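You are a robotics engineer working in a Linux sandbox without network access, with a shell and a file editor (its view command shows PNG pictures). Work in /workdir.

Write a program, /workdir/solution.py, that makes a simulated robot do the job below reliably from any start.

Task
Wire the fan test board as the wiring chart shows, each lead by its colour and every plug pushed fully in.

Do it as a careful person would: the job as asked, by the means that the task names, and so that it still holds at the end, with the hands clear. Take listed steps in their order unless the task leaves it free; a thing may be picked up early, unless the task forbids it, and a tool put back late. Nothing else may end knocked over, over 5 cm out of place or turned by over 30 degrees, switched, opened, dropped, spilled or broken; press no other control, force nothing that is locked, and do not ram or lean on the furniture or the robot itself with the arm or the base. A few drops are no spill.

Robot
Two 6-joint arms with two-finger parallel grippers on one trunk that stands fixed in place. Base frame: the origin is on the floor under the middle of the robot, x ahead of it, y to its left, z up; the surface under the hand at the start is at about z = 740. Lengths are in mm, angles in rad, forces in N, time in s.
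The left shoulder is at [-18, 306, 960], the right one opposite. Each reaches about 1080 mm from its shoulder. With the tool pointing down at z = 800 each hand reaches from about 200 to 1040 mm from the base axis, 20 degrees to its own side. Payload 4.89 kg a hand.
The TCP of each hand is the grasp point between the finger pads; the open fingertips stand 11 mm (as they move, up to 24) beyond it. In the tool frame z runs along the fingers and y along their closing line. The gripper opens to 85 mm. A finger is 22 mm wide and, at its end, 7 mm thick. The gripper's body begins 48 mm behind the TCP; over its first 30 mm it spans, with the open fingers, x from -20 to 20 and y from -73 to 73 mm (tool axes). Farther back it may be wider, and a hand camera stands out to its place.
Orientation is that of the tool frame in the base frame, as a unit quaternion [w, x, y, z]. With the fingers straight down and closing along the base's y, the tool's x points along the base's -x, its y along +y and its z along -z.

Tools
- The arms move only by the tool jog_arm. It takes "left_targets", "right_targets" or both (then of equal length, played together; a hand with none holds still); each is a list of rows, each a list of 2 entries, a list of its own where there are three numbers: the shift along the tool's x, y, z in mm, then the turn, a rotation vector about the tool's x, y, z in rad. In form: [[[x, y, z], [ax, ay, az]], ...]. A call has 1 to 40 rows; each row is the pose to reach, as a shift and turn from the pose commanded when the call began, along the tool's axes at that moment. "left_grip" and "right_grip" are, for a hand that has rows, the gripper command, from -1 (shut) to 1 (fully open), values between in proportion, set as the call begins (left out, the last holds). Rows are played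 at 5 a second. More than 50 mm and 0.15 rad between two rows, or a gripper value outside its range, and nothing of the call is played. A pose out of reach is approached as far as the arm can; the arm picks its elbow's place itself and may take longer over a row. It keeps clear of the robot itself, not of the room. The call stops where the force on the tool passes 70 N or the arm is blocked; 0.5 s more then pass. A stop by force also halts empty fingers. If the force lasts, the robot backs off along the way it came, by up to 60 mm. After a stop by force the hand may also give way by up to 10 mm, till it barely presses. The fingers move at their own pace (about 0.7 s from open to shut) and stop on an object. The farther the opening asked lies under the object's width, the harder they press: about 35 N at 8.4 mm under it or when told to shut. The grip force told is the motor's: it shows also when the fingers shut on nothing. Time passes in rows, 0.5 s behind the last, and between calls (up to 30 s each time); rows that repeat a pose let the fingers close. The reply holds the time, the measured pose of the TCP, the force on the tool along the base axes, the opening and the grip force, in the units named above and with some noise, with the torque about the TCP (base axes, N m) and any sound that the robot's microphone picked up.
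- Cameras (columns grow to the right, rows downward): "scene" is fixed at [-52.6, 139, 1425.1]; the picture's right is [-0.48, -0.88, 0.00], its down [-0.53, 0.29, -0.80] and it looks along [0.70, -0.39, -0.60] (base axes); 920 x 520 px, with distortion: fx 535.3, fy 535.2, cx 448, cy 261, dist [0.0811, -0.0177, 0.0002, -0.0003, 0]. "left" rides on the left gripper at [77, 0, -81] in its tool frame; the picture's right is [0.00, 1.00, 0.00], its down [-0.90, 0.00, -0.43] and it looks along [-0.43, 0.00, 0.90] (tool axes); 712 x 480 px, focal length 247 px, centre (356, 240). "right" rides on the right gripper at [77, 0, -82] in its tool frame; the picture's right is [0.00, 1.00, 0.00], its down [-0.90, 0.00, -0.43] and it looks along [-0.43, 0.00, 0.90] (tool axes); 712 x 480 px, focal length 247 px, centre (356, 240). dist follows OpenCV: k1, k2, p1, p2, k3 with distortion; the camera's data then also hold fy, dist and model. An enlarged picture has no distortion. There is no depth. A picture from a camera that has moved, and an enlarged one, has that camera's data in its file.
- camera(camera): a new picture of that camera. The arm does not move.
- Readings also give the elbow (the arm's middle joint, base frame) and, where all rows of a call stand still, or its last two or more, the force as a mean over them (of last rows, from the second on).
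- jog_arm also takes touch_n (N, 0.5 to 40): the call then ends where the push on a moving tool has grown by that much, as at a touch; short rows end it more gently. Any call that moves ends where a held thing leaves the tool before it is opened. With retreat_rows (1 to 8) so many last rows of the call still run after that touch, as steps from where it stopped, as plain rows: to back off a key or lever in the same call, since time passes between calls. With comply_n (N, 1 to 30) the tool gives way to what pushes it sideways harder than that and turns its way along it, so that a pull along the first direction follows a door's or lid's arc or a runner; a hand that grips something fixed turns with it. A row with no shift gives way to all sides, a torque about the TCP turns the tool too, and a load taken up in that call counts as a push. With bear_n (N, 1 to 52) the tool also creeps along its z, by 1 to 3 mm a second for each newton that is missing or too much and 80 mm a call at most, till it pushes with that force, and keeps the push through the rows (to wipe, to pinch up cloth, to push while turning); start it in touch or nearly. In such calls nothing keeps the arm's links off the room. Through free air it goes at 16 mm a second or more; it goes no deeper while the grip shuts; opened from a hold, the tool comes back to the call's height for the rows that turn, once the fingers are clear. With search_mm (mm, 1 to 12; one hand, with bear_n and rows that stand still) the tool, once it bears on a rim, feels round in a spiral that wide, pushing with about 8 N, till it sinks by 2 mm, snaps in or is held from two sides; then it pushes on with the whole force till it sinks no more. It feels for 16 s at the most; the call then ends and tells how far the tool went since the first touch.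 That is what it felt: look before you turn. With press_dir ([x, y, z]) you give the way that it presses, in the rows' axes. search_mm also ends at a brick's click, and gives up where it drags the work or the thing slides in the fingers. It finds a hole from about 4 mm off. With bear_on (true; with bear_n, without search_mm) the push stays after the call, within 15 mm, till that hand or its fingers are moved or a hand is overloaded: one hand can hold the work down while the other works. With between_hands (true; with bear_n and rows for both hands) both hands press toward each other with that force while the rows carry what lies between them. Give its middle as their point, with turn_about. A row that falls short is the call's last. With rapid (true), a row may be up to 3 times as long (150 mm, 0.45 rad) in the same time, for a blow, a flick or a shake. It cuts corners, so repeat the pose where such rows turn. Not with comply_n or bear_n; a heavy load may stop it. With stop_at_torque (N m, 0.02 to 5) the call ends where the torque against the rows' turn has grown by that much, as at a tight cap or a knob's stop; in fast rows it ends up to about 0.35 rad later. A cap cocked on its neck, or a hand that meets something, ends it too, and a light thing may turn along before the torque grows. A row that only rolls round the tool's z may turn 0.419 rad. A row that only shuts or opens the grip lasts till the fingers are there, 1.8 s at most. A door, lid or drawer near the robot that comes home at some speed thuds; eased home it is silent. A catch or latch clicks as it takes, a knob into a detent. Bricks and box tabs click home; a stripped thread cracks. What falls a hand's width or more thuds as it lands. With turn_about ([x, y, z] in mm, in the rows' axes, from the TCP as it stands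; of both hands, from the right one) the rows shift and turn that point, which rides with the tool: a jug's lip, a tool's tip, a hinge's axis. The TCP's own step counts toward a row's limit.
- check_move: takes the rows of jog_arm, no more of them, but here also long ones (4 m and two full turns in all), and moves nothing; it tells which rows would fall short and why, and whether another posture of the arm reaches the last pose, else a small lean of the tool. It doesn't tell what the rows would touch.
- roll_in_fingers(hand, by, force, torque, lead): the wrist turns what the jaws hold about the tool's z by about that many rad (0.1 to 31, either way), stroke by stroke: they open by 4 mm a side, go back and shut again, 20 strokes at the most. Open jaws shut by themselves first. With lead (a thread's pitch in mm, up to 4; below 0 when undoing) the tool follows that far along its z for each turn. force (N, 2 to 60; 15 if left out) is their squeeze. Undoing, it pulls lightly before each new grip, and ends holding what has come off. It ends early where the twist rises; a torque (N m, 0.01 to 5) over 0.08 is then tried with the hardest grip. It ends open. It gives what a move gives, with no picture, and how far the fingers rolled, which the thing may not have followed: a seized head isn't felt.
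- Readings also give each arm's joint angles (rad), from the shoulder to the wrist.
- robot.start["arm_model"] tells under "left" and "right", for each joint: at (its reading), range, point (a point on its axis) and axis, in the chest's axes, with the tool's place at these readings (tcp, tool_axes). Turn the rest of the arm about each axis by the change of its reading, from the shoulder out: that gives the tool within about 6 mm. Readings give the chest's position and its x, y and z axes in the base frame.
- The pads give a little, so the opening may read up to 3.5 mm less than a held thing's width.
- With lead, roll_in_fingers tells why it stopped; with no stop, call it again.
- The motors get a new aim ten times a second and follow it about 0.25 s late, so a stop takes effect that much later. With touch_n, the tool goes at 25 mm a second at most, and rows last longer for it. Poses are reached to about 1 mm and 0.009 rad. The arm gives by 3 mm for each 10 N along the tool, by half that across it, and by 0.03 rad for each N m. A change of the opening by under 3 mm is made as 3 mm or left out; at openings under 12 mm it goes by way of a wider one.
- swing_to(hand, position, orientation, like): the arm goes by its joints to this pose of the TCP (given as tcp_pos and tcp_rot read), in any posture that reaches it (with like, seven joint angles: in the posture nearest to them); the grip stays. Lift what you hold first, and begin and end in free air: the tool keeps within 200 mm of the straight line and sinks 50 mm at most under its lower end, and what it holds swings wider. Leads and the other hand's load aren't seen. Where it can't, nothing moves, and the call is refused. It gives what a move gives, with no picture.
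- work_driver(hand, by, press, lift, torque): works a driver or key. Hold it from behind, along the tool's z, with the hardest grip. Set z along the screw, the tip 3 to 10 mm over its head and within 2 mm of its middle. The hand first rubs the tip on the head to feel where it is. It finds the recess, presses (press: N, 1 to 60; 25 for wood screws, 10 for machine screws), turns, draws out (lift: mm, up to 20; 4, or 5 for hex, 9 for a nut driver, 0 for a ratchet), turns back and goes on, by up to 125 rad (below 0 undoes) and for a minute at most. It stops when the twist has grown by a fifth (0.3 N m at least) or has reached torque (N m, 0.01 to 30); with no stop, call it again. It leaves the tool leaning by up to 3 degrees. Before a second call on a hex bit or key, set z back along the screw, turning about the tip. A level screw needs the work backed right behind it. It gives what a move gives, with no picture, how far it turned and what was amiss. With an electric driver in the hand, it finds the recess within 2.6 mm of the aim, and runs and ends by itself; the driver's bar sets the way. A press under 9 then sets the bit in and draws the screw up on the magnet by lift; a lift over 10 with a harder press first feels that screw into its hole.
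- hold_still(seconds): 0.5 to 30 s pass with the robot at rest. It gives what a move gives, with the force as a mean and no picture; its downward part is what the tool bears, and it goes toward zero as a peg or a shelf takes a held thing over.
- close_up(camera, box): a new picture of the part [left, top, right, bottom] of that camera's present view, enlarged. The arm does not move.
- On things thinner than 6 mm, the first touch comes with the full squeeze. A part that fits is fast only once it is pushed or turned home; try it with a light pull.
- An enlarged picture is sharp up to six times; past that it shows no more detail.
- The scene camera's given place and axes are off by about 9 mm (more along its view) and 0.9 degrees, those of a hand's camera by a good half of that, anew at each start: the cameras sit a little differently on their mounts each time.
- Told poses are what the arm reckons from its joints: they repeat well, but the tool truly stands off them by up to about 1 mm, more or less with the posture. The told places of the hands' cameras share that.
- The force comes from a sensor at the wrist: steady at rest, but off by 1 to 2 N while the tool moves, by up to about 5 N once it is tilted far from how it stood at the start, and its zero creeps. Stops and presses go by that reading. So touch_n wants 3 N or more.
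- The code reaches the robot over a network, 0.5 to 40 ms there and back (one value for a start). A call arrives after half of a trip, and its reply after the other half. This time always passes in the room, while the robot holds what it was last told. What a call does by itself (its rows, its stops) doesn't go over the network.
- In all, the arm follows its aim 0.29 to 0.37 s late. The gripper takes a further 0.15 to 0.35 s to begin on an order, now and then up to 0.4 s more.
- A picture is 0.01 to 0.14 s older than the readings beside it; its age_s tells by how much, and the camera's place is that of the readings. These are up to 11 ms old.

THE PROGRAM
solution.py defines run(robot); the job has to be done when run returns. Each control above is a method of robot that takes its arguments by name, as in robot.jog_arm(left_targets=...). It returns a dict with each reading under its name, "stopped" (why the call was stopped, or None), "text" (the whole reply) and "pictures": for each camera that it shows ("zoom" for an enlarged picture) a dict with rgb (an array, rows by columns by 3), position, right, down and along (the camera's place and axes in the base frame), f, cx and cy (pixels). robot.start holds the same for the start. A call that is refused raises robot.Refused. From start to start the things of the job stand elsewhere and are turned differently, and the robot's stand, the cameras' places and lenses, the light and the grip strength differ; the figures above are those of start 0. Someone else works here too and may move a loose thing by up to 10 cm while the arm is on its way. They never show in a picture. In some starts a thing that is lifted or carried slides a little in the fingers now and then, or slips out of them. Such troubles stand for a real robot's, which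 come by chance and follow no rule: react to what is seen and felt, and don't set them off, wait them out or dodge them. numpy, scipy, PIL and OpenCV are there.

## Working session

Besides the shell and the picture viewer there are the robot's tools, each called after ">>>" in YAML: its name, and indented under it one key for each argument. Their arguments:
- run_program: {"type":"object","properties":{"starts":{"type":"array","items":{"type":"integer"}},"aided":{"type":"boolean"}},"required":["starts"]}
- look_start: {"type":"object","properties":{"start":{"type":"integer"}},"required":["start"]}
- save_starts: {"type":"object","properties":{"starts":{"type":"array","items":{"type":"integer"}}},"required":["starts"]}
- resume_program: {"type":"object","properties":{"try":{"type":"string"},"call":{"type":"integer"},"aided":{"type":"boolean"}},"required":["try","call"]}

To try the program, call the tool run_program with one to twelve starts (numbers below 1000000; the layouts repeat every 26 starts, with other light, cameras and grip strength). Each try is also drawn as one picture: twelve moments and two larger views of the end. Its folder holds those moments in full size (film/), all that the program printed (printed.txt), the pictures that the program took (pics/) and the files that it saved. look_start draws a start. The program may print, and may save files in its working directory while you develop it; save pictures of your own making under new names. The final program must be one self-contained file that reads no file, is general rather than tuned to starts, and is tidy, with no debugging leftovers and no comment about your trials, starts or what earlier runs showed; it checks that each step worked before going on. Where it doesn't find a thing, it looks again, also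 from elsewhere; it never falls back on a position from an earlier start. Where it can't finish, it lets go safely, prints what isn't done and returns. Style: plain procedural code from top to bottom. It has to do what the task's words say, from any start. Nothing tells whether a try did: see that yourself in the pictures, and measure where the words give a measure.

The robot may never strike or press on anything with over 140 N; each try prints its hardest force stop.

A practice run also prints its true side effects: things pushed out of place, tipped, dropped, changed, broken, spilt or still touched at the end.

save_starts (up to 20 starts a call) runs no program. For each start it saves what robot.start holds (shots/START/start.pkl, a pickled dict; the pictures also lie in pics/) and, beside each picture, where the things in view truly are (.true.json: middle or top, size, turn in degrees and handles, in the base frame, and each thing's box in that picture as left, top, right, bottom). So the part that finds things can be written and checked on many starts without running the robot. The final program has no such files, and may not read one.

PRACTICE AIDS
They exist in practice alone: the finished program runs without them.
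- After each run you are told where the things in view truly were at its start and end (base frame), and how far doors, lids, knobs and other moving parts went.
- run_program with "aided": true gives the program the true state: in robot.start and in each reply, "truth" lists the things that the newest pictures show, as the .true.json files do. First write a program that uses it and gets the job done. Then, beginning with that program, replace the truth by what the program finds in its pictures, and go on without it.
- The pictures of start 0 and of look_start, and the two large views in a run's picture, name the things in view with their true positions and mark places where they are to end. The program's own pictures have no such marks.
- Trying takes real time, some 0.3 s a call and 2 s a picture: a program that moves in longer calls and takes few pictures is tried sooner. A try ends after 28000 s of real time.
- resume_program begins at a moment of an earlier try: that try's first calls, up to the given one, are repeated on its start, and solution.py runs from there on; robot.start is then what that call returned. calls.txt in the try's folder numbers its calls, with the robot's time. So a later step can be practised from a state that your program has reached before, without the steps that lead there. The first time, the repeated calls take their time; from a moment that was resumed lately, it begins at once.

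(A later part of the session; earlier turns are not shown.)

```bash
cd /workdir && cat src/e_act.py
```

```text
# ---------------------------------------------------------------- taking hold

def hand_at(corner, rotation, height):
    """The pose that has the fingers' lowest corner over this place, at this height."""
    lowest = [np.copysign(FINGER_HALF_WIDTH, -rotation[2, 0]), 0, FINGER_REACH]
    return frame(np.array([*corner, height]) - rotation @ lowest, rotation)


def footprint(pose, opening):
    """Places on the bench that the open fingers come down on, or have between them."""
    half = opening / 2 + FINGER_THICKNESS + 1
    x, y = np.meshgrid(np.arange(-13, 14.0), np.arange(-half, half + 0.1))
    end = apply(pose, np.stack([x, y, np.full_like(x, FINGER_REACH)], -1))
    return (end - pose[:3, 2] * np.maximum(8 - end[..., 2:], 0) / -pose[2, 2])[..., :2]


def backed_off(pose, by):
    return shifted(pose, -by * pose[:3, 2])


def above(pose):
    """Where the hand begins to come down to a pose by the bench."""
    return shifted(backed_off(pose, 60), [0, 0, 25])


def come_down(job, pose, opening, landing=None):
    """Lower the open fingers to a pose by the bench, or to a landing from which they slide on to it.

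    Returns whether nothing was in their way.
    """
    first = pose if landing is None else landing
    if not travel(job, above(first), backed_off(first, 35), opening=opening):
        return False
    short = 0
    if not move(job, first, step=5, touch_n=3.5):
        here = tool_pose(job)
        move(job, shifted(here, [0, 0, 1]))
        short = here[2, 3] - first[2, 3] + 1
    if short > 5.5:
        return False
    return np.allclose(first, pose) or move(job, shifted(pose, [0, 0, short]), step=5, touch_n=14)


def shut(job):
    """Shut the fingers. Returns the width of what they hold."""
    move(job, opening=0, settle=3)
    return opening_of(job)


def let_go(job, opening=20):
    """Open the fingers a little and draw the hand back along them."""
    move(job, opening=opening, settle=2)
    move(job, backed_off(tool_pose(job), 60), step=25)


def set_down(job, level):
    """Lower the hand to this level, or till something touches, and leave what it holds there."""
    here = tool_pose(job)
    move(job, shifted(here, [0, 0, level - here[2, 3]]), step=5, touch_n=4)
    let_go(job)


# ---------------------------------------------------------------- plugging in

def plug_grip(at, heading, hold, back=13.5, opening=PLUG_WIDTH):
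    """The hand on a lying plug, held in the attitude that it would have on one that points at the board."""
    height = 1 + abs(hold[2, 1]) * (opening / 2 + FINGER_THICKNESS)
    return hand_at(at - back * forward(heading)[:2], turn("z", heading) @ hold, height)


def tip_in_tool(grip, at, heading):
    """Where the pin's tip is in the tool's frame once the fingers have centred and squared the plug."""
    lean = np.arcsin(abs(grip[2, 1]))
    tip = [*(at + PIN_TIP * forward(heading)[:2]), (np.cos(lean) + np.sin(lean)) * PLUG_WIDTH / 2]
    return apply(np.linalg.inv(grip), tip) * [1, 0, 1]


def pin_at(place, tip, rotation):
    """The pose in this attitude that has the held plug's tip at this place."""
    return frame(place - rotation @ tip, rotation)


def carry_poses(grip, tip, socket, rotation, withdrawal):
    """The hand's way from the grip, over the seated plugs, to just before the socket."""
    u = SOCKETS[socket]
    free = shifted(grip, withdrawal)
    start = apply(free, tip)
    places = [[u + np.clip(start[0] - u, -40, 40), -40, CARRY_Z],
              [u, -PIN_GAP - 2, CARRY_Z - 8], [u, -PIN_GAP, SOCKET_Z]]
    out = min(-75 - free[1, 3], 0)
    return [free, shifted(free, [0, out, CARRY_Z - start[2]]),
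            *(pin_at(place, tip, rotation) for place in places)]


def approaches(plan, colour, plug, tilt):
    """Ways to get the fingers round this plug without catching anything else, the best first.

    Where a cord crosses the plug, they land behind it and push the cord ahead as they slide up.
    """
    way = forward(plug.heading)[:2]
    clutter = clutter_map(plan, colour, plug)
    bodies = cv2.morphologyEx(any_lead(plan), cv2.MORPH_OPEN, np.ones((7, 7)))
    across = np.array([way[1], -way[0]])
    flanks = plug.at + np.outer(np.arange(0, PIN_TIP), way) + np.multiply.outer([[-10], [10]], across)
    crossed = read_map(plan, clutter, flanks).sum() > 3

    def caught(back, opening, own, others):
        places = footprint(plug_grip(plug.at, plug.heading, attitude(0, tilt), back), opening)
        offsets = places - plug.at
        beside = (outside_plug(offsets, plug.heading, plug.slant) > 2.5) & (np.abs(offsets @ across) > 6)
        return np.maximum(beside * read_map(plan, own, places), others * read_map(plan, clutter, places)).sum()

    found = []
    for back, opening, slide in product((13.5, 17, 11, 9), (24, 18), (0, 14, 26, 38)):
        trouble = caught(back + slide, opening, plan.masks[colour], 1)
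        if trouble < 20 and slide:
            trouble += caught(back, opening, bodies, 0)
        cost = (trouble / 20 + abs(back - 13.5) / 20 + 0.2 * (opening < 24)
                + 0.6 * bool(slide) + slide / 100)
        if trouble < 20:
            found.append((cost, back, opening, slide, slide + 25 * bool(slide or crossed)))
    return sorted(found)


def grip_options(plan, colour, plug, socket):
    """Ways to take this plug to this socket."""
    options = []
    for tilt in (0.35, 0.22, 0.5):
        for (cost, back, opening, slide, withdraw), lean, flip in product(
                approaches(plan, colour, plug, tilt)[:2], LEANS, FLIPS):
            hold = turn("y", lean) @ attitude(0, tilt, flip)
            grip = plug_grip(plug.at, plug.heading, hold, back)
            landing = plug_grip(plug.at, plug.heading, hold, back + slide, opening)
            tip = tip_in_tool(grip, plug.at, plug.heading)
            withdrawal = [0, 0, 4 if withdraw else 18] - withdraw * forward(plug.heading)
            for roll in ROLLS:
                rotation = turn("y", roll) @ attitude(0, tilt, flip)
                way = carry_poses(grip, tip, socket, rotation, withdrawal)
                poses = [above(landing), grip, *way[1:], shifted(way[-1], [0, PIN_GAP + PIN_LENGTH, 0])]
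                options.append(option(
                    cost + abs(tilt - 0.35) + abs(roll) + 2.5 * abs(lean) + 0.1 * flip, poses,
                    plug=plug, socket=socket, landing=landing, grip=grip, opening=opening,
                    withdrawal=withdrawal, rotation=rotation))
    return options


def press(job, by):
    """Aim this much farther into the board. Returns how far the hand really went."""
    before = tool_pose(job)[1, 3]
    move(job, shifted(np.linalg.inv(job.arm.board) @ job.arm.aim, [0, by, 0]), step=4, settle=1)
    return tool_pose(job)[1, 3] - before


def ease_off(job):
    move(job, tool_pose(job))


def press_till_snap(job, mouth):
    """Push the held plug on, step by step. Returns whether it snapped home.

    A plug that jams askew, once the hand has passed the level at which its pin enters the
    socket's mouth, is let go for a moment, so that the socket can straighten it.
    """
    limits = [24, 32, PUSH_LIMIT]
    for _ in range(20):
        if job.snapped or opening_of(job) < 6:
            break
        if -tool_force(job)[1] > limits[0]:
            limits.pop(0)
            if not limits:
                break
            depth = tool_pose(job)[1, 3] - mouth
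            if depth > 4.5:
                ease_off(job)
                move(job, opening=16, settle=2)
                move(job, shifted(tool_pose(job), [0, min(6.5 - depth, 0), 0]))
                shut(job)
        press(job, 4)
    ease_off(job)
    return job.snapped


def push_home(job):
    """Bring the held plug into the socket before it, feeling for the hole if it meets the rim."""
    job.snapped = False
    start = tool_pose(job)
    move(job, shifted(start, [0, PIN_GAP + PIN_LENGTH + 4, 0]), step=3, touch_n=4)
    blocked = not job.snapped and press(job, 8) < 2.5
    if blocked and tool_pose(job)[1, 3] - start[1, 3] < PIN_GAP + 7:
        ease_off(job)
        move(job, settle=9, bear_n=12, search_mm=6, press_dir=tool_pose(job)[1, :3].tolist())
        job.arm.aim = measured_pose(job.reading, job.arm.name)
        if "sank" not in job.reading["text"]:
            return job.snapped
    return press_till_snap(job, start[1, 3] + PIN_GAP)


def plug_in(job, choice):
    """Pick a plug up and push it into its socket, else lay it back. Returns whether it is seated."""
    reached = come_down(job, choice.grip, choice.opening, choice.landing)
    if not reached or abs(shut(job) - PLUG_WIDTH) > 1.5:
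        job.failed.append(choice.grip)
        let_go(job, choice.opening)
        return False
    grip = tool_pose(job)
    tip = tip_in_tool(grip, choice.plug.at, choice.plug.heading)
    way = carry_poses(grip, tip, choice.socket, choice.rotation, choice.withdrawal)
    if move(job, *way, step=10, touch_n=PULL_LIMIT):
        if push_home(job):
            let_go(job)
            return True
        move(job, way[-1], step=5)
    job.failed.append(choice.poses[-1])
    if opening_of(job) > 2:
        here = tool_pose(job)
        raised = shifted(here, [0, min(way[-3][1, 3] - here[1, 3], 0), way[1][2, 3] - here[2, 3]])
        move(job, raised, way[1], step=10, touch_n=PULL_LIMIT)
        set_down(job, grip[2, 3] + 1)
    else:
        let_go(job)
    return False


def seat_options(socket, out):
    """Ways to take hold of a plug that stands so far out of this socket, and to push it home."""
    options = []
    for tilt, flip, roll in product((0.35, 0.22, 0.5), FLIPS, ROLLS):
        hold = attitude(0, tilt, flip)
        tip = tip_in_tool(plug_grip(np.zeros(2), 0, hold), np.zeros(2), 0)
        home = pin_at([SOCKETS[socket], PIN_LENGTH, SOCKET_Z], tip, turn("y", roll) @ hold)
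        grip = shifted(home, [0, -out, 0])
        options.append(option(abs(tilt - 0.35) + abs(roll) + 0.1 * flip, [above(grip), grip, home]))
    return options


def press_again(job, socket, out):
    """Take hold of a plug that stands out of its socket and push it home."""
    choice = confirmed(job, seat_options(socket, out))
    if choice is None:
        return False
    job.snapped = False
    if come_down(job, choice.poses[1], 20) and abs(shut(job) - PLUG_WIDTH) < 5:
        press_till_snap(job, choice.poses[2][1, 3] - PIN_LENGTH)
    let_go(job)
    return job.snapped


# ---------------------------------------------------------------- moving a lead by its cord

def heading_of(way):
    return np.arctan2(-way[..., 0], way[..., 1])


def seats_of(job, colour):
    """Where this lead's cord leaves its seated plugs."""
    return [np.array([SOCKETS[socket], SLEEVE_END - BODY_HALF, SOCKET_Z])
            for socket in CHART[colour] if socket in job.seated]


def loose_cords(job, colour):
    """The cord from each loose plug on, as places, headings and lengths from that plug's sleeve.

    Where no plug is to be seen, the cord is followed from its seated end, or else from its far bend.
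    """
    plan = job.bench
    cords = [[(*point, 5 * k + 5) for k, point in enumerate(cord_of(plan, colour, plug))]
             for plug in plan.plugs[colour]]
    if cords:
        return cords
    for seat in seats_of(job, colour):
        starts = [seat[:2] + [du, -10] - 46 * slant_at(plan, seat[:2] - [0, 30]) for du in (0, -6, 6)]
        cord = max((trace_cord(plan, colour, start, 0.0) for start in starts), key=len)
        return [[(at, heading + np.pi, CORD_LENGTH - 5 * k) for k, (at, heading) in enumerate(cord)
                 if k > 28][::-1]]
    for bend in np.argwhere(cv2.blur(plan.masks[colour], (9, 9)) > 0.35)[:1]:
        cords = [trace_cord(plan, colour, plan.corner + bend[::-1], way) for way in (-1.6, 1.6)]
    return [[(*point, CORD_LENGTH / 2) for point in cord[:12]] for cord in cords]


def pinch_options(job, colour):
    """Ways to pinch the cord, the closer behind a loose plug the better."""
    plan = job.bench
    others = clutter_map(plan, colour)
    options = []
    for end, cord in enumerate(loose_cords(job, colour)):
        for k in range(2, len(cord), 2):
            at, heading, length = cord[k]
            if at[1] < BENCH_D[0] + 10 or length > CORD_LENGTH * 0.6:
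                break
            stretch = np.array([point[0] for point in cord[max(k - 7, 0):k + 8]]) - plan.corner
            own = cv2.polylines(np.zeros_like(others), [stretch.round().astype(np.int32)], False, 1, 11)
            clutter = np.maximum(others, plan.masks[colour] * (1 - own))
            chord = cord[0][0] - at + 20 * forward(cord[0][1])[:2]
            at = at - 4 * slant_at(plan, at)
            for skew, tilt in product((0, 0.6, -0.6), (0.1, 0.4, -0.4, 0.7, -0.7, 0.95, -0.95)):
                corner = at - np.sign(tilt) * (2 + 8 * (abs(tilt) < 0.2)) * forward(heading + skew)[:2]
                poses = [hand_at(corner, attitude(heading + skew, tilt, flip), -1.0) for flip in FLIPS]
                opening = 24 if skew else 18
                caught = read_map(plan, clutter, footprint(poses[0], opening)).sum()
                cost = caught / 15 + length / 100 + 0.6 * abs(tilt) + abs(skew)
                options += [option(cost, [above(pose), pose], at=at, end=end, length=length,
                                   opening=opening, heading=heading_of(chord)) for pose in poses]
    return options


def room_map(job, colour):
    """How far each place of the bench lies from the other leads."""
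    free = (clutter_map(job.bench, colour) < 0.5) & job.bench.known
    return cv2.distanceTransform(free.astype(np.uint8), cv2.DIST_L2, 3)


def spot_costs(colour, spots, gaps):
    """How ill it suits a plug to lie at these spots, with these gaps to the other leads."""
    u, d = spots.T
    return (np.maximum(32 - gaps, 0) / 6 + np.maximum(70 - gaps, 0) / 100
            + np.maximum(-240 - d, 0) / 25 + np.abs(u - np.mean(span(colour))) / 500)


def reach_costs(job, spots, headings):
    """How awkward it would be to pick plugs up that lie like this."""
    grips = [plug_grip(spot, heading, attitude(0, 0.35, flip))
             for spot, heading in zip(spots, headings) for flip in FLIPS]
    return np.minimum(strain(job.arm, grips, in_the_way(job))[0].reshape(-1, 2).min(1), 3)


def trail(plug, length, start, ends):
    """A plug's track and last heading, as its cord is drawn from one place to each of the ends."""
    length = max(1.05 * np.linalg.norm(plug - start), 0.75 * length)
    track = [np.tile(plug, (len(ends), 1))]
    for part in np.linspace(0.05, 1, 20):
        hand = start + part * (ends - start)
        gap = track[-1] - hand
        track.append(hand + gap * length / np.maximum(np.linalg.norm(gap, axis=1, keepdims=True), length))
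    return np.stack(track, 1), heading_of(gap)


def dragging_options(job, colour, pinch):
    """Ways to draw a wholly loose lead over the bench by its cord, with the plugs trailing."""
    plugs = [plug.at for plug in job.bench.plugs[colour]] or [pinch.at + [0, CORD_LENGTH / 2]]
    ends = np.array([end for end in product(range(-150, 651, 20), range(INNER_D, -119, 15))
                     if np.linalg.norm(end - pinch.at) > 30], float)
    room = room_map(job, colour)
    trails = [trail(plug, pinch.length if end == pinch.end else CORD_LENGTH - pinch.length, pinch.at, ends)
              for end, plug in enumerate(plugs)]
    costs = np.linalg.norm(ends - pinch.at, axis=1) / 250
    spins = 0
    for plug, (track, headings) in zip(plugs, trails):
        gaps = read_map(job.bench, room, track)
        costs += (spot_costs(colour, track[:, -1], gaps[:, -1]) + np.maximum(12 - gaps, 0).mean(1) / 5
                  + 2 * (np.linalg.norm(track[:, -1] - plug, axis=1) < 20)) / len(plugs)
        spins = spins + wrap(headings - heading_of(plug - pinch.at)) / len(plugs)
    if len(plugs) == 2:
        costs += np.maximum(32 - np.linalg.norm(trails[0][0][:, -1] - trails[1][0][:, -1], axis=1), 0) / 8
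    best = np.argsort(costs)[:150]
    costs[best] += np.min([reach_costs(job, track[best, -1], ways[best]) for track, ways in trails], 0)
    options = []
    for k, part in product(sorted(best, key=costs.__getitem__)[:50], (1, 0.5, 0)):
        spin = turn("z", part * spins[k])
        drawn = frame([*ends[k], 0] - spin @ [*pinch.at, 0], spin) @ pinch.poses[1]
        options.append(option(pinch.cost + costs[k] + 0.3 * (1 - part) * abs(spins[k]),
                              [*pinch.poses, shifted(drawn, [0, 0, 20]), shifted(drawn, [0, 0, 8])],
                              opening=pinch.opening, spot=trails[0][0][k, -1], heading=trails[0][1][k],
                              length=pinch.length, share=0))
    return options


def spots_for(job, colour, pinch, reach):
    """Where a lifted plug may be laid, and which way pointing; the best first, with their costs."""
    room = room_map(job, colour)
    u, d, headings = (grid.ravel() for grid in np.meshgrid(
        np.arange(-100, 621, 20.0), np.arange(-270, -89, 20.0), np.radians(np.arange(-180, 180, 30))))
    spots, ways = np.stack([u, d], 1), np.stack([-np.sin(headings), np.cos(headings)], 1)
    ends = spots - reach * ways
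    seats = seats_of(job, colour)
    track = spots[:, None] - ways[:, None] * np.linspace(0, reach + 15, 8)[:, None]
    moved = np.linalg.norm(spots - pinch.at - reach * forward(pinch.heading)[:2], axis=1)
    costs = (spot_costs(colour, spots, read_map(job.bench, room, spots))
             + np.maximum(16 - read_map(job.bench, room, track), 0).mean(1) / 10
             + moved / 400 + 0.3 * np.abs(wrap(headings - pinch.heading)))
    if not seats:
        costs += moved / 300 + np.maximum(pinch.at[1] - ends[:, 1], 0) / 60
        for end, plug in enumerate(job.bench.plugs[colour]):
            costs += (end != pinch.end) * np.maximum(55 - np.linalg.norm(spots - plug.at, axis=1), 0) / 12
    allowed = ((ends > [BENCH_U[0] + 30, INNER_D]) & (ends < [BENCH_U[1] - 30, -75])).all(1)
    for seat in seats:
        allowed &= np.linalg.norm(ends - seat[:2], axis=1) < CORD_LENGTH - pinch.length - 35
    best = [k for k in np.argsort(costs) if allowed[k]][:150]
    if best:
        costs[best] += reach_costs(job, spots[best], headings[best])
    return [(costs[k], spots[k], headings[k]) for k in sorted(best, key=costs.__getitem__)[:40]]


def laying_options(job, colour, pinch):
    """Ways to lift a pinched cord till its plug hangs free, and to lay it out again elsewhere."""
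    reach = pinch.length - SLEEVE_END
    grip = pinch.poses[1]
    options = []
    for cost, spot, heading in spots_for(job, colour, pinch, reach):
        way = forward(heading)
        spin = turn("z", heading - pinch.heading)
        laid = frame([*spot, 0] - reach * way - spin @ [*pinch.at, 0], spin) @ grip
        for share, slant in ((1, 0), (1, 0.5), (1, 1), (0.5, 0), (0.5, 1), (0.15, 1)):
            height = share * (reach + 45)
            hung = shifted(laid, max(share * reach - 20, 15) * way + [0, 0, height])
            lifted = shifted(grip, [*(slant * (hung - grip)[:2, 3]), height])
            if all(np.linalg.norm(pose[:3, 3] - [0, 0, 20] - seat) < CORD_LENGTH - pinch.length - 10
                   for seat in seats_of(job, colour) for pose in (lifted, hung)):
                poses = [*pinch.poses, lifted, hung, shifted(laid, 15 * way + [0, 0, 12]),
                         shifted(laid, [0, 0, 8])]
                options.append(option(pinch.cost + cost + 1.5 * (1 - share) + 0.4 * slant, poses,
                                      opening=pinch.opening, spot=spot, heading=heading,
                                      length=pinch.length, share=share))
    return options


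def spread_out(pinches):
    """The best few pinches that differ in their place or in the hand's attitude."""
    kept = []
    for pinch in pinches:
        if len(kept) < 6 and all(np.abs((pinch.poses[0] - other.poses[0])[:3] / [1, 1, 1, 30]).max() > 1
                                 for other in kept):
            kept.append(pinch)
    return kept


def lay_out(job, colour):
    """Move a lead by its cord, so that a loose plug comes to lie clear of the others and in reach."""
    pinch = easiest(job, pinch_options(job, colour))
    if pinch is None:
        return
    places = np.array([pinch.at, *(plug.at for plug in job.bench.plugs[colour])])
    look_closer(job, (places.min(0) + places.max(0)) / 2, np.ptp(places, axis=0).max() / 2 + 50)
    options = []
    for pinch in spread_out(feasible(job, pinch_options(job, colour))):
        liftable = seats_of(job, colour) or pinch.length < 70
        options += (laying_options if liftable else dragging_options)(job, colour, pinch)
    choice = confirmed(job, options)
    if choice is None:
        return
    _, grip, *way = choice.poses
    width = shut(job) if come_down(job, grip, choice.opening) else np.inf
    if not 0.3 < width < 5.5:
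        job.failed += [grip] * 4
    if width < 5.5:
        move(job, shifted(grip, [0, 0, 18]), *way, step=10, touch_n=PULL_LIMIT)
        set_down(job, grip[2, 3] + 5)
    else:
        let_go(job)
```

```bash
cd /workdir && cat src/f_run.py src/z_dbg.py build.sh lg.py
```

```text
# ---------------------------------------------------------------- the job

def open_sockets(job, colour):
    return sorted((socket for socket in CHART[colour] if socket not in job.seated), key=SOCKETS.get)


def span(colour):
    return sorted(SOCKETS[socket] for socket in CHART[colour])


def check_row(job, sockets):
    """Look down on these sockets: note which hold their plug, and push home any that stands out."""
    colours = {socket: colour for colour in CHART for socket in CHART[colour]}
    plan = empty_map((-70, 580), (-130, 30), SOCKET_Z)
    standing_out = {}
    for first, last in ((-20, 175), (175, 365), (365, 530)):
        group = [socket for socket in sockets if first < SOCKETS[socket] < last]
        if group and overlook(job, np.array([(first + last) / 2, -40, SOCKET_Z]), 330, [0], [0]):
            scan(job, plan, (first - 30, last + 30), (-110, 10), OBSTACLES)
            standing_out |= {socket: plug_stands_out(plan, colours[socket], socket) for socket in group}
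    for socket, out in standing_out.items():
        if out is None:
            home = socket in job.seated and not looks_empty(job, socket)
        else:
            job.seated.discard(socket)
            home = out < 3 or press_again(job, socket, out)
        job.seated = job.seated | {socket} if home else job.seated - {socket}


def look_for(job, colour):
    """If a loose plug of this lead is missing from the map, look for it from elsewhere."""
    places = [(u, -90) for u in span(colour)] + [(-100, -20), (610, -20), (250, -130), (0, -250),
                                                 (250, -260), (520, -250)]
    ends = [cord[0][0] for cord in loose_cords(job, colour) if cord]
    for at in ends + places[:2 if ends else None]:
        if len(job.bench.plugs[colour]) == len(open_sockets(job, colour)):
            return
        look_closer(job, at, 150)
    if len(job.bench.plugs[colour]) < len(open_sockets(job, colour)):
        check_row(job, open_sockets(job, colour))


def plugging_options(job, colour):
    """Ways to seat one of this lead's loose plugs.

    The two ends stay uncrossed, and the one goes first that opens the cord's loop on its way:
    that leaves the other end lying where it is.
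    """
    sockets = open_sockets(job, colour)
    plugs = sorted(job.bench.plugs[colour], key=lambda plug: plug.at[0])
    options = []
    for (rank, plug), socket in product(enumerate(plugs), sockets):
        extra = 0
        if len(plugs) == 2:
            opened = (SOCKETS[socket] - plugs[1 - rank].at[0]) * (1 if rank else -1)
            extra = 1.5 * (socket != sockets[rank]) + max(210 - opened, (opened - 210) / 3) / 100
        for choice in grip_options(job.bench, colour, plug, socket):
            choice.cost += extra
            options.append(choice)
    return options


def seat_one(job, colour):
    """Seat one plug of this lead. Returns None if none can be picked up as it lies, else whether it is in."""
    choice = easiest(job, plugging_options(job, colour))
    if choice is None:
        return None
    look_closer(job, choice.plug.at - 25 * forward(choice.plug.heading)[:2])
    near = [plug for plug in job.bench.plugs[colour] if np.linalg.norm(plug.at - choice.plug.at) < 25]
    if not near:
        return False
    plug = min(near, key=lambda plug: np.linalg.norm(plug.at - choice.plug.at))
    choice = confirmed(job, grip_options(job.bench, colour, plug, choice.socket))
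    if choice is None:
        return None
    if plug_in(job, choice):
        job.seated.add(choice.socket)
    return choice.socket in job.seated


def hanging_line(colour):
    """Points along the line, seen from above, in which this lead's cord will hang once it is wired."""
    first, last = span(colour)
    middle = (first + last) / 2
    depth = 65 + np.sqrt(max(137 ** 2 - (middle - first - 25) ** 2, 0))
    corners = [(first, 0), (first + 3, -65), (middle - 20, -depth),
               (middle + 20, -depth), (last - 3, -65), (last, 0)]
    return np.concatenate([np.linspace(a, b, 30) for a, b in zip(corners, corners[1:])])


def hindrance(job, earlier, later):
    """How much it hinders the wiring of one lead that another is wired before it."""
    def gap(place):
        return np.linalg.norm(hanging_line(earlier) - place, axis=1).min()

    covers = sum(np.clip((34 - gap(plug.at)) / 14, 0, 1) for plug in job.bench.plugs[later])
    bars = any(gap([SOCKETS[socket], -50]) < 20 for socket in open_sockets(job, later))
    encloses = span(earlier)[0] < span(later)[0] < span(earlier)[1]
    interrupts = len(open_sockets(job, later)) < len(open_sockets(job, earlier))
    return covers + 3 * bars + 0.15 * encloses + 20 * interrupts


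def next_lead(job, colours):
    """Which of these leads to go on with: one that hinders the others little and can be picked up."""
    hindrances = {pair: hindrance(job, *pair) for pair in permutations(colours, 2)}
    costs = dict.fromkeys(colours, np.inf)
    for order in permutations(colours):
        costs[order[0]] = min(costs[order[0]], sum(map(hindrances.get, combinations(order, 2))))
    leads = [colour for colour in sorted(costs, key=costs.get) if costs[colour] < min(costs.values()) + 1.5]
    return next((colour for colour in leads if easiest(job, plugging_options(job, colour))), leads[0])


def wire_leads(job):
    """Seat plug after plug. A lead is laid out anew if it can't be picked up, or after two setbacks."""
    attempts, setbacks = dict.fromkeys(CHART, 0), dict.fromkeys(CHART, 0)
    while colours := [colour for colour in CHART if open_sockets(job, colour) and attempts[colour] < ATTEMPTS]:
        survey(job)
        colour = next_lead(job, colours)
        look_for(job, colour)
        attempts[colour] += 1 if any(loose_cords(job, colour)) else ATTEMPTS / 2
        seated = seat_one(job, colour) if setbacks[colour] < 2 else None
        setbacks[colour] = setbacks[colour] + 1 if seated is False else 0
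        if seated is None and open_sockets(job, colour):
            lay_out(job, colour)


def run(robot):
    job = SimpleNamespace(robot=robot, reading=robot.start, arm=None, bench=None,
                          seated=set(), failed=[], snapped=False)
    if not find_board(job):
        print("Not done: the test board was not found, so no lead is wired.")
        return
    for _ in range(ROUNDS):
        wire_leads(job)
        check_row(job, SOCKETS)
        if len(job.seated) == len(SOCKETS):
            break
    park(job)
    missing = [f"{colour} in {socket}" for colour in CHART for socket in open_sockets(job, colour)]
    print("Not done: no plug " + ", ".join(missing) + "." if missing else "All 14 plugs are seated.")


# ======== DEBUG ========
import pickle as _pk, time as _tm, traceback as _tb
_log=open('log.txt','w'); _J={}; _n=[0]; _calls=[0]
def _L(*a):
    j=_J.get('job'); print('%6.1f'%(j.reading['time_s'] if j else 0),*a,file=_log,flush=True)
_r=lambda x,k=1: np.round(np.asarray(x,float),k).tolist()
def _pl(p): return None if p is None else '(%.0f %.0f h%d s%.2f)'%(*p.at,np.degrees(p.heading),p.score)
def _wrap(name,before=None,after=None):
    f=globals()[name]
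    def g(*a,**k):
        if before: before(*a,**k)
        r=f(*a,**k)
        if after: after(r,*a,**k)
        return r
    globals()[name]=g
class _Proxy:
    def __init__(s,robot): s._r=robot; s.start=robot.start; s.Refused=robot.Refused
    def __getattr__(s,n):
        f=getattr(s._r,n)
        def g(**k):
            _calls[0]+=1; r=f(**k)
            if n=='check_move' and 'every row is in reach' not in r['text']: _J['why']=__import__('re').sub(r'(, \d+)+','..',r['text'].replace('\n',' '))[:150]
            return r
        return g
def _mv(r,job,*t,**k):
    _J['job']=job
    if ('touch_n' in k or 'bear_n' in k or not r or k.get('opening')==0):
        T=tool_pose(job); txt=job.reading['text']
        extra=[l for l in txt.split('\n') if not l.startswith(('left_','right_','time_s','chest','right joints','left joints'))]
        _L('   mv','ok' if r else 'STOP',{a:b for a,b in k.items() if a in('touch_n','bear_n','opening')},'at',_r(T[:3,3]),'to',_r(t[-1][:3,3]) if t else '', 'F',_r(tool_force(job)),'op',opening_of(job),' | '.join(extra)[:230])
_wrap('move',after=_mv)
def _pt(r,plan,view,tool,boxes):
    _n[0]+=1
    cv2.imwrite('w%03d.jpg'%_n[0],view.rgb[...,::-1],[1,97])
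    v=SimpleNamespace(**vars(view)); v.rgb=None
    _pk.dump((vars(v),tool,boxes,plan.points[0,0,2]),open('w%03d.pkl'%_n[0],'wb'))
_wrap('paint',after=_pt)
def _sv0(job):
    _pk.dump(({k:v for k,v in vars(job).items() if k not in('robot','reading','bench')},{k:{a:b for a,b in v.items() if a!='rgb'} for k,v in job.robot.start['pictures'].items()}),open('c%04d.pkl'%_calls[0],'wb')); _J['c']=_calls[0]
def _sv1(r,job):
    c=_J.pop('laid',None)
    if c: _L('   landed',[_pl(p) for p in job.bench.plugs[c]])
    _L('survey c%d w%d'%(_J['c'],_n[0]))
_wrap('survey',before=_sv0,after=_sv1)
_wrap('look_closer',after=lambda r,job,at,*a:_L(' closer',_r(at,0),'w',_n[0]))
_wrap('seat_one',before=lambda job,c:_L('SEAT',c,[_pl(p) for p in job.bench.plugs[c]]))
_wrap('calibrate',after=lambda r,job:_L('ARM',job.arm.name,r,_r(job.arm.board[:3,3]),_r(job.arm.camera_fix[:3,3])))
_wrap('looks_empty',after=lambda r,job,s:_L('EMPTY?',s,r))
def _pi(job,c):
    R=c.rotation; _L(' plug_in',_pl(c.plug),c.socket,'tilt %.2f roll %.2f'%(np.arcsin(R[1,2]),-np.arctan2(R[0,2],-R[2,2])),'flip' if R[1,0]>0 else '','op',c.opening,*(['lean %.2f'%abs(c.grip[2,1])]*int(abs(c.grip[2,1])>.1)),*(['slide %.0f wd %.0f'%(np.linalg.norm((c.grip-c.landing)[:2,3]),np.linalg.norm(c.withdrawal[:2]))]*int(c.withdrawal[2]<9)),'cost %.2f'%c.cost)
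_wrap('plug_in',before=_pi,after=lambda r,job,c:_L(' SEATED' if r else ' FAILED',c.socket))
_wrap('lay_out',before=lambda job,c:(_J.update(laid=c),_L('LAY',c,[_pl(p) for p in job.bench.plugs[c]])))
def _cf(r,job,o):
    if r is None or 'why' in _J: _L('  unconfirmed',len(o),r is not None,_J.pop('why',''))
    if r is not None and hasattr(r,'spot'): _L('  lay l%d share %.2f to'%(r.length,r.share),_r(r.spot,0),'h%d cost %.2f'%(np.degrees(r.heading),r.cost))
_wrap('confirmed',after=_cf)
def _hand(job):
    _J['h']=_J.get('h',0)+1
    z=job.robot.close_up(camera=job.arm.name,box=[296,260,416,340]); cv2.imwrite('h%03d.jpg'%_J['h'],z['pictures']['zoom']['rgb'][...,::-1],[1,95])
def _ph0(job): _J['s']=tool_pose(job); _J['pr']=[]; _hand(job)
_wrap('press',after=lambda r,job,by:_J.setdefault('pr',[]).append('%.1f/%d'%(tool_pose(job)[1,3]-_J['s'][1,3]-PIN_GAP,-tool_force(job)[1])) or _J.update(F=tool_force(job)))
_wrap('push_home',before=_ph0,after=lambda r,job:_L('  push',r,'h',_J['h'],' '.join(_J['pr']),'delta',_r(tool_pose(job)[:3,3]-_J['s'][:3,3]-[0,PIN_GAP,0]),'F',_r(_J.get('F',0),0)))
_wrap('shut',after=lambda r,job:_J.setdefault('pr',[]).append('R%.1f'%r))
_wrap('plug_stands_out',after=lambda r,plan,c,s:_J.setdefault('ins',[]).append(r if r is None else round(float(r),1)))
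_wrap('check_row',after=lambda r,job,s:_L('ROW w',_n[0],_J.pop('ins',None)))
_run=run
def run(robot):
    try: _run(_Proxy(robot))
    except Exception:
        _L(_tb.format_exc()); print(_tb.format_exc()[-600:])
    _L('END cpu %.0f'%_tm.process_time())
cd /workdir; cat src/[a-f]_*.py > lib.py; if [ "$1" = final ]; then cp lib.py solution.py; else cat lib.py src/z_dbg.py > solution.py; fi; python -c "import lib"
import sys,re
f=sys.argv[1]; a=float(sys.argv[2]) if len(sys.argv)>2 else 0; b=float(sys.argv[3]) if len(sys.argv)>3 else 1e9
full=len(sys.argv)>4; sv=''; out=[]
for l in open(f'runs/{f}/log.txt'):
    try: t=float(l[:7])
    except: out.append(l.rstrip()); continue
    if not a<=t<=b: continue
    l=l.rstrip()
    if 'survey' in l and not full: sv=' '.join(l.split()[-2:]); continue
    if ' mv ' in l:
        if not full:
            if ' ok ' in l and "'opening': 0" not in l: continue
            if "'opening': 0" in l and re.search(r'op (1[12]|[23])\.',l): continue
            if "'touch_n': 4}" in l or 'snap' in l: continue
            m=re.search(r"'touch_n': 3.5} at \[\S+ \S+ (\S+)\] to \[\S+ \S+ (\S+)\]",l)
            if m and float(m[1])-float(m[2])<2.2: continue
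        l=re.sub(r'stopped in row \d+ \(\w+ hand\): ','',l)
        l=l.replace('the force on the tool changed by as much as was asked','TOUCH').replace('; the commanded pose now lies on the row\'s line, as far along as the tool got','').replace('; the commanded pose is now the measured one','').replace('it sank and bears again, or is held from two sides','SANK').replace(' tool went since the first touch','').replace('hand out of reach, approached as far as the arm can','OOR')
        l=re.sub(r"[{}']",'',l)
    elif not full and (' closer' in l or 'SEATED' in l): continue
    if ('SEAT ' in l or 'LAY ' in l) and not full: l+=' '+sv
    l=re.sub(r' +',' ',l).replace("'","")
    if not full:
        if 'SEAT ' in l: l=re.sub(r'\[.*\]',lambda m:'n%d'%m[0].count('('),l)
        if any(k in l for k in (' plug_in',' push ',' lay l',' landed')) and out:
            l=re.sub(r'^ ?[\d.]+ ','',l); l=re.sub(r' delta.*','',l) if 'push True' in l else l
            out[-1]+=' | '+l.replace('plug_in ','').replace('tilt 0.35 ','').replace('roll -0.00 ','').replace('roll 0.00 ','').replace('op 24 ','').replace('push True ','ok '); continue
    out.append(l)
print('\n'.join(l[:260] for l in out))
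```

```bash
cd /workdir && sh build.sh && cp -r src old/src_017 && wc -l solution.py
```

```text
1540 solution.py
```

>>> run_program:
  starts: [3,4,9,11,12,13,16,15]

```text
start 3: the program ran to its end; ended at 681 s after 345 calls; force stops 0; side effects: none; picture: runs/017_start3/film.png
truly, at the start (base frame, mm): brown test lead middle [781.0, -163.0, 743.0]; brown test plug middle [735.0, -276.0, 746.0], turned 148.0 degrees; brown test plug middle [697.0, -247.0, 746.0], turned 145.0 degrees; blue test lead middle [372.0, -146.0, 744.0]; blue test plug middle [460.0, -230.0, 746.0], turned -146.0 degrees; blue test plug middle [420.0, -258.0, 746.0], turned -146.0 degrees; white test lead middle [985.0, -198.0, 743.0]; white test plug middle [967.0, -318.0, 746.0], turned 160.0 degrees; white test plug middle [922.0, -301.0, 746.0], turned 160.0 degrees; yellow test lead middle [591.0, -125.0, 743.0]; yellow test plug middle [648.0, -236.0, 746.0], turned -168.0 degrees; yellow test plug middle [597.0, -241.0, 746.0], turned -159.0 degrees; red test lead middle [845.0, -115.0, 744.0]; red test plug middle [888.0, -229.0, 746.0], turned -173.0 degrees; red test plug middle [840.0, -235.0, 746.0], turned -171.0 degrees; green test lead middle [531.0, -155.0, 744.0]
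truly, at the end (base frame, mm): brown test lead middle [739.0, -251.0, 765.0]; brown test plug middle [782.0, -364.0, 792.0], turned -180.0 degrees; brown test plug middle [726.0, -364.0, 792.0], turned -180.0 degrees; blue test lead middle [662.0, -248.0, 767.0]; blue test plug middle [692.0, -363.0, 792.0], turned -180.0 degrees; blue test plug middle [636.0, -363.0, 792.0], turned 180.0 degrees; white test lead middle [709.0, -303.0, 787.0]; white test plug middle [883.0, -363.0, 792.0], turned -179.0 degrees; white test plug middle [534.0, -364.0, 792.0], turned 179.0 degrees; yellow test lead middle [709.0, -274.0, 772.0]; yellow test plug middle [850.0, -363.0, 792.0], turned -179.0 degrees; yellow test plug middle [568.0, -363.0, 792.0], turned 179.0 degrees; red test lead middle [708.0, -258.0, 776.0]; red test plug middle [816.0, -364.0, 792.0], turned -180.0 degrees; red test plug middle [602.0, -364.0, 792.0], turned 180.0 degrees; green test lead middle [442.0, -250.0, 772.0]
All 14 plugs are seated.

start 4: the program ran to its end; ended at 708 s after 364 calls; force stops 0; side effects: none; picture: runs/017_start4/film.png
truly, at the start (base frame, mm): brown test lead middle [669.0, -151.0, 743.0]; brown test plug middle [739.0, -247.0, 746.0], turned -163.0 degrees; brown test plug middle [695.0, -270.0, 746.0], turned -153.0 degrees; blue test lead middle [393.0, -183.0, 743.0]; blue test plug middle [437.0, -296.0, 746.0], turned -170.0 degrees; blue test plug middle [390.0, -304.0, 746.0], turned -170.0 degrees; white test lead middle [994.0, -112.0, 743.0]; white test plug middle [987.0, -233.0, 746.0], turned 166.0 degrees; white test plug middle [945.0, -222.0, 746.0], turned 163.0 degrees; yellow test lead middle [643.0, -127.0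, 746.0]; yellow test plug middle [635.0, -249.0, 746.0], turned 163.0 degrees; yellow test plug middle [586.0, -234.0, 746.0], turned 166.0 degrees; red test lead middle [897.0, -216.0, 743.0]; red test plug middle [851.0, -329.0, 746.0], turned 147.0 degrees; red test plug middle [812.0, -302.0, 746.0], turned 146.0 degrees; green test lead middle [586.0, -207.0, 743.0]
truly, at the end (base frame, mm): brown test lead middle [744.0, -249.0, 766.0]; brown test plug middle [782.0, -363.0, 792.0], turned -180.0 degrees; brown test plug middle [726.0, -363.0, 792.0], turned -180.0 degrees; blue test lead middle [659.0, -247.0, 769.0]; blue test plug middle [692.0, -362.0, 792.0], turned 180.0 degrees; blue test plug middle [636.0, -363.0, 792.0], turned -180.0 degrees; white test lead middle [709.0, -306.0, 790.0]; white test plug middle [884.0, -362.0, 792.0], turned -179.0 degrees; white test plug middle [534.0, -363.0, 792.0], turned 179.0 degrees; yellow test lead middle [704.0, -273.0, 776.0]; yellow test plug middle [850.0, -363.0, 792.0], turned -179.0 degrees; yellow test plug middle [568.0, -362.0, 792.0], turned 179.0 degrees; red test lead middle [712.0, -260.0, 767.0]; red test plug middle [816.0, -363.0, 792.0], turned -180.0 degrees; red test plug middle [602.0, -363.0, 792.0], turned 180.0 degrees; green test lead middle [438.0, -251.0, 767.0]
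All 14 plugs are seated.

start 9: the program ran to its end; ended at 985 s after 517 calls; force stops 0; side effects: none; picture: runs/017_start9/film.png
truly, at the start (base frame, mm): brown test lead middle [776.0, -162.0, 743.0]; brown test plug middle [737.0, -277.0, 746.0], turned 150.0 degrees; brown test plug middle [696.0, -252.0, 746.0], turned 149.0 degrees; blue test lead middle [480.0, -209.0, 743.0]; blue test plug middle [449.0, -326.0, 746.0], turned 153.0 degrees; blue test plug middle [406.0, -305.0, 746.0], turned 153.0 degrees; white test lead middle [883.0, -215.0, 743.0]; white test plug middle [955.0, -312.0, 746.0], turned -155.0 degrees; white test plug middle [912.0, -333.0, 746.0], turned -155.0 degrees; yellow test lead middle [629.0, -119.0, 744.0]; yellow test plug middle [641.0, -241.0, 746.0], turned 172.0 degrees; yellow test plug middle [572.0, -229.0, 746.0], turned 165.0 degrees; red test lead middle [770.0, -125.0, 745.0]; red test plug middle [830.0, -231.0, 746.0], turned -163.0 degrees; red test plug middle [783.0, -246.0, 746.0], turned -163.0 degrees; green test lead middle [576.0, -210.0, 743.0]
truly, at the end (base frame, mm): brown test lead middle [752.0, -249.0, 765.0]; brown test plug middle [782.0, -363.0, 792.0], turned -180.0 degrees; brown test plug middle [726.0, -363.0, 792.0], turned -180.0 degrees; blue test lead middle [653.0, -249.0, 767.0]; blue test plug middle [692.0, -363.0, 792.0], turned -180.0 degrees; blue test plug middle [636.0, -363.0, 792.0], turned -180.0 degrees; white test lead middle [710.0, -306.0, 791.0]; white test plug middle [884.0, -362.0, 792.0], turned -179.0 degrees; white test plug middle [535.0, -363.0, 792.0], turned 179.0 degrees; yellow test lead middle [710.0, -273.0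, 775.0]; yellow test plug middle [850.0, -363.0, 792.0], turned -179.0 degrees; yellow test plug middle [568.0, -363.0, 792.0], turned 179.0 degrees; red test lead middle [707.0, -260.0, 768.0]; red test plug middle [816.0, -363.0, 792.0], turned -179.0 degrees; red test plug middle [602.0, -363.0, 792.0], turned 180.0 degrees; green test lead middle [445.0, -251.0, 767.0]
All 14 plugs are seated.

start 11: the program ran to its end; ended at 638 s after 329 calls; force stops 0; side effects: none; picture: runs/017_start11/film.png
truly, at the start (base frame, mm): brown test lead middle [871.0, -152.0, 743.0]; brown test plug middle [878.0, -272.0, 746.0], turned 172.0 degrees; brown test plug middle [831.0, -266.0, 746.0], turned 172.0 degrees; blue test lead middle [526.0, -184.0, 743.0]; blue test plug middle [565.0, -298.0, 746.0], turned -172.0 degrees; blue test plug middle [518.0, -305.0, 746.0], turned -172.0 degrees; white test lead middle [982.0, -90.0, 743.0]; white test plug middle [991.0, -210.0, 746.0], turned 173.0 degrees; white test plug middle [944.0, -204.0, 746.0], turned 173.0 degrees; yellow test lead middle [722.0, -193.0, 743.0]; yellow test plug middle [780.0, -292.0, 746.0], turned -165.0 degrees; yellow test plug middle [738.0, -318.0, 746.0], turned -165.0 degrees; red test lead middle [920.0, -190.0, 746.0]; red test plug middle [967.0, -298.0, 746.0], turned -165.0 degrees; red test plug middle [920.0, -311.0, 746.0], turned -165.0 degrees; green test lead middle [653.0, -152.0, 758.0]
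truly, at the end (base frame, mm): brown test lead middle [838.0, -251.0, 766.0]; brown test plug middle [882.0, -364.0, 792.0], turned -180.0 degrees; brown test plug middle [826.0, -363.0, 792.0], turned -180.0 degrees; blue test lead middle [764.0, -247.0, 770.0]; blue test plug middle [792.0, -363.0, 792.0], turned -180.0 degrees; blue test plug middle [736.0, -363.0, 792.0], turned 180.0 degrees; white test lead middle [810.0, -306.0, 791.0]; white test plug middle [984.0, -364.0, 792.0], turned -180.0 degrees; white test plug middle [634.0, -362.0, 792.0], turned 178.0 degrees; yellow test lead middle [809.0, -273.0, 776.0]; yellow test plug middle [950.0, -364.0, 792.0], turned -179.0 degrees; yellow test plug middle [668.0, -363.0, 792.0], turned 179.0 degrees; red test lead middle [812.0, -258.0, 770.0]; red test plug middle [916.0, -364.0, 792.0], turned -180.0 degrees; red test plug middle [702.0, -364.0, 792.0], turned 180.0 degrees; green test lead middle [536.0, -251.0, 768.0]
All 14 plugs are seated.

start 12: the program ran to its end; ended at 721 s after 367 calls; force stops 0; side effects: none; picture: runs/017_start12/film.png
truly, at the start (base frame, mm): brown test lead middle [776.0, -211.0, 743.0]; brown test plug middle [733.0, -336.0, 746.0], turned 157.0 degrees; brown test plug middle [701.0, -289.0, 746.0], turned 157.0 degrees; blue test lead middle [378.0, -198.0, 743.0]; blue test plug middle [429.0, -308.0, 746.0], turned -167.0 degrees; blue test plug middle [382.0, -319.0, 746.0], turned -167.0 degrees; white test lead middle [991.0, -321.0, 743.0]; white test plug middle [987.0, -442.0, 746.0], turned 166.0 degrees; white test plug middle [940.0, -431.0, 746.0], turned 166.0 degrees; yellow test lead middle [606.0, -205.0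, 743.0]; yellow test plug middle [649.0, -325.0, 746.0], turned -170.0 degrees; yellow test plug middle [607.0, -316.0, 746.0], turned -164.0 degrees; red test lead middle [849.0, -220.0, 756.0]; red test plug middle [877.0, -337.0, 746.0], turned -43.0 degrees; red test plug middle [827.0, -333.0, 746.0], turned -93.0 degrees; green test lead middle [530.0, -240.0, 758.0]
truly, at the end (base frame, mm): brown test lead middle [738.0, -301.0, 765.0]; brown test plug middle [782.0, -413.0, 792.0], turned -180.0 degrees; brown test plug middle [726.0, -413.0, 792.0], turned -180.0 degrees; blue test lead middle [661.0, -298.0, 768.0]; blue test plug middle [692.0, -413.0, 792.0], turned -180.0 degrees; blue test plug middle [636.0, -413.0, 792.0], turned -180.0 degrees; white test lead middle [710.0, -356.0, 791.0]; white test plug middle [884.0, -413.0, 792.0], turned -179.0 degrees; white test plug middle [535.0, -413.0, 792.0], turned 179.0 degrees; yellow test lead middle [710.0, -323.0, 774.0]; yellow test plug middle [850.0, -413.0, 792.0], turned -179.0 degrees; yellow test plug middle [568.0, -413.0, 792.0], turned 179.0 degrees; red test lead middle [708.0, -308.0, 775.0]; red test plug middle [816.0, -413.0, 792.0], turned -179.0 degrees; red test plug middle [602.0, -413.0, 792.0], turned 153.0 degrees; green test lead middle [437.0, -300.0, 771.0]
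All 14 plugs are seated.

start 13: the program ran to its end; ended at 680 s after 347 calls; force stops 0; side effects: none; picture: runs/017_start13/film.png
truly, at the start (base frame, mm): brown test lead middle [847.0, -43.0, 743.0]; brown test plug middle [810.0, -162.0, 746.0], turned 154.0 degrees; brown test plug middle [774.0, -132.0, 746.0], turned 157.0 degrees; blue test lead middle [422.0, -57.0, 743.0]; blue test plug middle [495.0, -153.0, 746.0], turned -155.0 degrees; blue test plug middle [451.0, -174.0, 746.0], turned -155.0 degrees; white test lead middle [970.0, -166.0, 743.0]; white test plug middle [1055.0, -249.0, 746.0], turned -143.0 degrees; white test plug middle [1017.0, -278.0, 746.0], turned -143.0 degrees; yellow test lead middle [717.0, -66.0, 743.0]; yellow test plug middle [696.0, -185.0, 746.0], turned 159.0 degrees; yellow test plug middle [652.0, -167.0, 746.0], turned 159.0 degrees; red test lead middle [865.0, -42.0, 746.0]; red test plug middle [905.0, -151.0, 746.0], turned -177.0 degrees; red test plug middle [866.0, -167.0, 746.0], turned -171.0 degrees; green test lead middle [537.0, -74.0, 743.0]
truly, at the end (base frame, mm): brown test lead middle [796.0, -150.0, 765.0]; brown test plug middle [832.0, -264.0, 792.0], turned -180.0 degrees; brown test plug middle [776.0, -264.0, 792.0], turned -180.0 degrees; blue test lead middle [716.0, -148.0, 767.0]; blue test plug middle [742.0, -264.0, 792.0], turned 180.0 degrees; blue test plug middle [686.0, -263.0, 792.0], turned 180.0 degrees; white test lead middle [759.0, -203.0, 787.0]; white test plug middle [933.0, -263.0, 792.0], turned -179.0 degrees; white test plug middle [584.0, -264.0, 792.0], turned 179.0 degrees; yellow test lead middle [760.0, -174.0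, 773.0]; yellow test plug middle [900.0, -264.0, 792.0], turned -179.0 degrees; yellow test plug middle [618.0, -263.0, 792.0], turned 179.0 degrees; red test lead middle [759.0, -158.0, 777.0]; red test plug middle [866.0, -264.0, 792.0], turned -180.0 degrees; red test plug middle [652.0, -263.0, 792.0], turned 180.0 degrees; green test lead middle [487.0, -150.0, 771.0]
All 14 plugs are seated.

start 16: the program ran to its end; ended at 1644 s after 744 calls; force stops 0; side effects: none; picture: runs/017_start16/film.png
truly, at the start (base frame, mm): brown test lead middle [881.0, -58.0, 743.0]; brown test plug middle [848.0, -172.0, 746.0], turned 150.0 degrees; brown test plug middle [807.0, -155.0, 746.0], turned 154.0 degrees; blue test lead middle [568.0, -64.0, 744.0]; blue test plug middle [557.0, -185.0, 746.0], turned 164.0 degrees; blue test plug middle [511.0, -171.0, 746.0], turned 165.0 degrees; white test lead middle [1053.0, -77.0, 743.0]; white test plug middle [1098.0, -189.0, 746.0], turned -170.0 degrees; white test plug middle [1051.0, -198.0, 746.0], turned -170.0 degrees; yellow test lead middle [657.0, -129.0, 743.0]; yellow test plug middle [739.0, -215.0, 746.0], turned -150.0 degrees; yellow test plug middle [701.0, -245.0, 746.0], turned -148.0 degrees; red test lead middle [927.0, -145.0, 744.0]; red test plug middle [987.0, -250.0, 746.0], turned -161.0 degrees; red test plug middle [941.0, -264.0, 746.0], turned -161.0 degrees; green test lead middle [602.0, -92.0, 744.0]
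truly, at the end (base frame, mm): brown test lead middle [859.0, -199.0, 768.0]; brown test plug middle [882.0, -314.0, 792.0], turned -180.0 degrees; brown test plug middle [826.0, -314.0, 792.0], turned -180.0 degrees; blue test lead middle [752.0, -199.0, 768.0]; blue test plug middle [792.0, -313.0, 792.0], turned -179.0 degrees; blue test plug middle [736.0, -314.0, 792.0], turned -179.0 degrees; white test lead middle [810.0, -263.0, 793.0]; white test plug middle [634.0, -313.0, 792.0], turned 178.0 degrees; white test plug middle [983.0, -312.0, 792.0], turned 3.0 degrees; yellow test lead middle [808.0, -224.0, 777.0]; yellow test plug middle [950.0, -313.0, 792.0], turned -179.0 degrees; yellow test plug middle [668.0, -314.0, 792.0], turned 179.0 degrees; red test lead middle [848.0, -164.0, 767.0]; red test plug middle [916.0, -313.0, 792.0], turned 180.0 degrees; red test plug middle [841.0, -189.0, 750.0], turned -151.0 degrees; green test lead middle [526.0, -202.0, 774.0]
Not done: no plug red in MOTOR HIGH.

start 15: the program ran to its end; ended at 1031 s after 531 calls; force stops 0; side effects: none; picture: runs/017_start15/film.png
truly, at the start (base frame, mm): brown test lead middle [740.0, -10.0, 745.0]; brown test plug middle [811.0, -110.0, 746.0], turned -156.0 degrees; brown test plug middle [767.0, -126.0, 746.0], turned -156.0 degrees; blue test lead middle [478.0, -22.0, 743.0]; blue test plug middle [481.0, -143.0, 746.0], turned 170.0 degrees; blue test plug middle [433.0, -134.0, 746.0], turned 170.0 degrees; white test lead middle [1001.0, -73.0, 743.0]; white test plug middle [1006.0, -194.0, 746.0], turned 171.0 degrees; white test plug middle [959.0, -186.0, 746.0], turned 171.0 degrees; yellow test lead middle [742.0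, -59.0, 743.0]; yellow test plug middle [693.0, -171.0, 746.0], turned 144.0 degrees; yellow test plug middle [655.0, -141.0, 746.0], turned 150.0 degrees; red test lead middle [852.0, -25.0, 743.0]; red test plug middle [931.0, -117.0, 746.0], turned -148.0 degrees; red test plug middle [889.0, -140.0, 746.0], turned -151.0 degrees; green test lead middle [588.0, -44.0, 743.0]
truly, at the end (base frame, mm): brown test lead middle [805.0, -150.0, 764.0]; brown test plug middle [832.0, -263.0, 792.0], turned -180.0 degrees; brown test plug middle [776.0, -263.0, 792.0], turned -180.0 degrees; blue test lead middle [708.0, -149.0, 767.0]; blue test plug middle [742.0, -263.0, 792.0], turned -180.0 degrees; blue test plug middle [686.0, -263.0, 792.0], turned -180.0 degrees; white test lead middle [759.0, -199.0, 788.0]; white test plug middle [934.0, -262.0, 792.0], turned -179.0 degrees; white test plug middle [584.0, -263.0, 792.0], turned -180.0 degrees; yellow test lead middle [759.0, -177.0, 767.0]; yellow test plug middle [900.0, -263.0, 792.0], turned -179.0 degrees; yellow test plug middle [618.0, -263.0, 792.0], turned 179.0 degrees; red test lead middle [760.0, -158.0, 772.0]; red test plug middle [866.0, -263.0, 792.0], turned -179.0 degrees; red test plug middle [652.0, -263.0, 792.0], turned 179.0 degrees; green test lead middle [485.0, -149.0, 774.0]
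All 14 plugs are seated.
```

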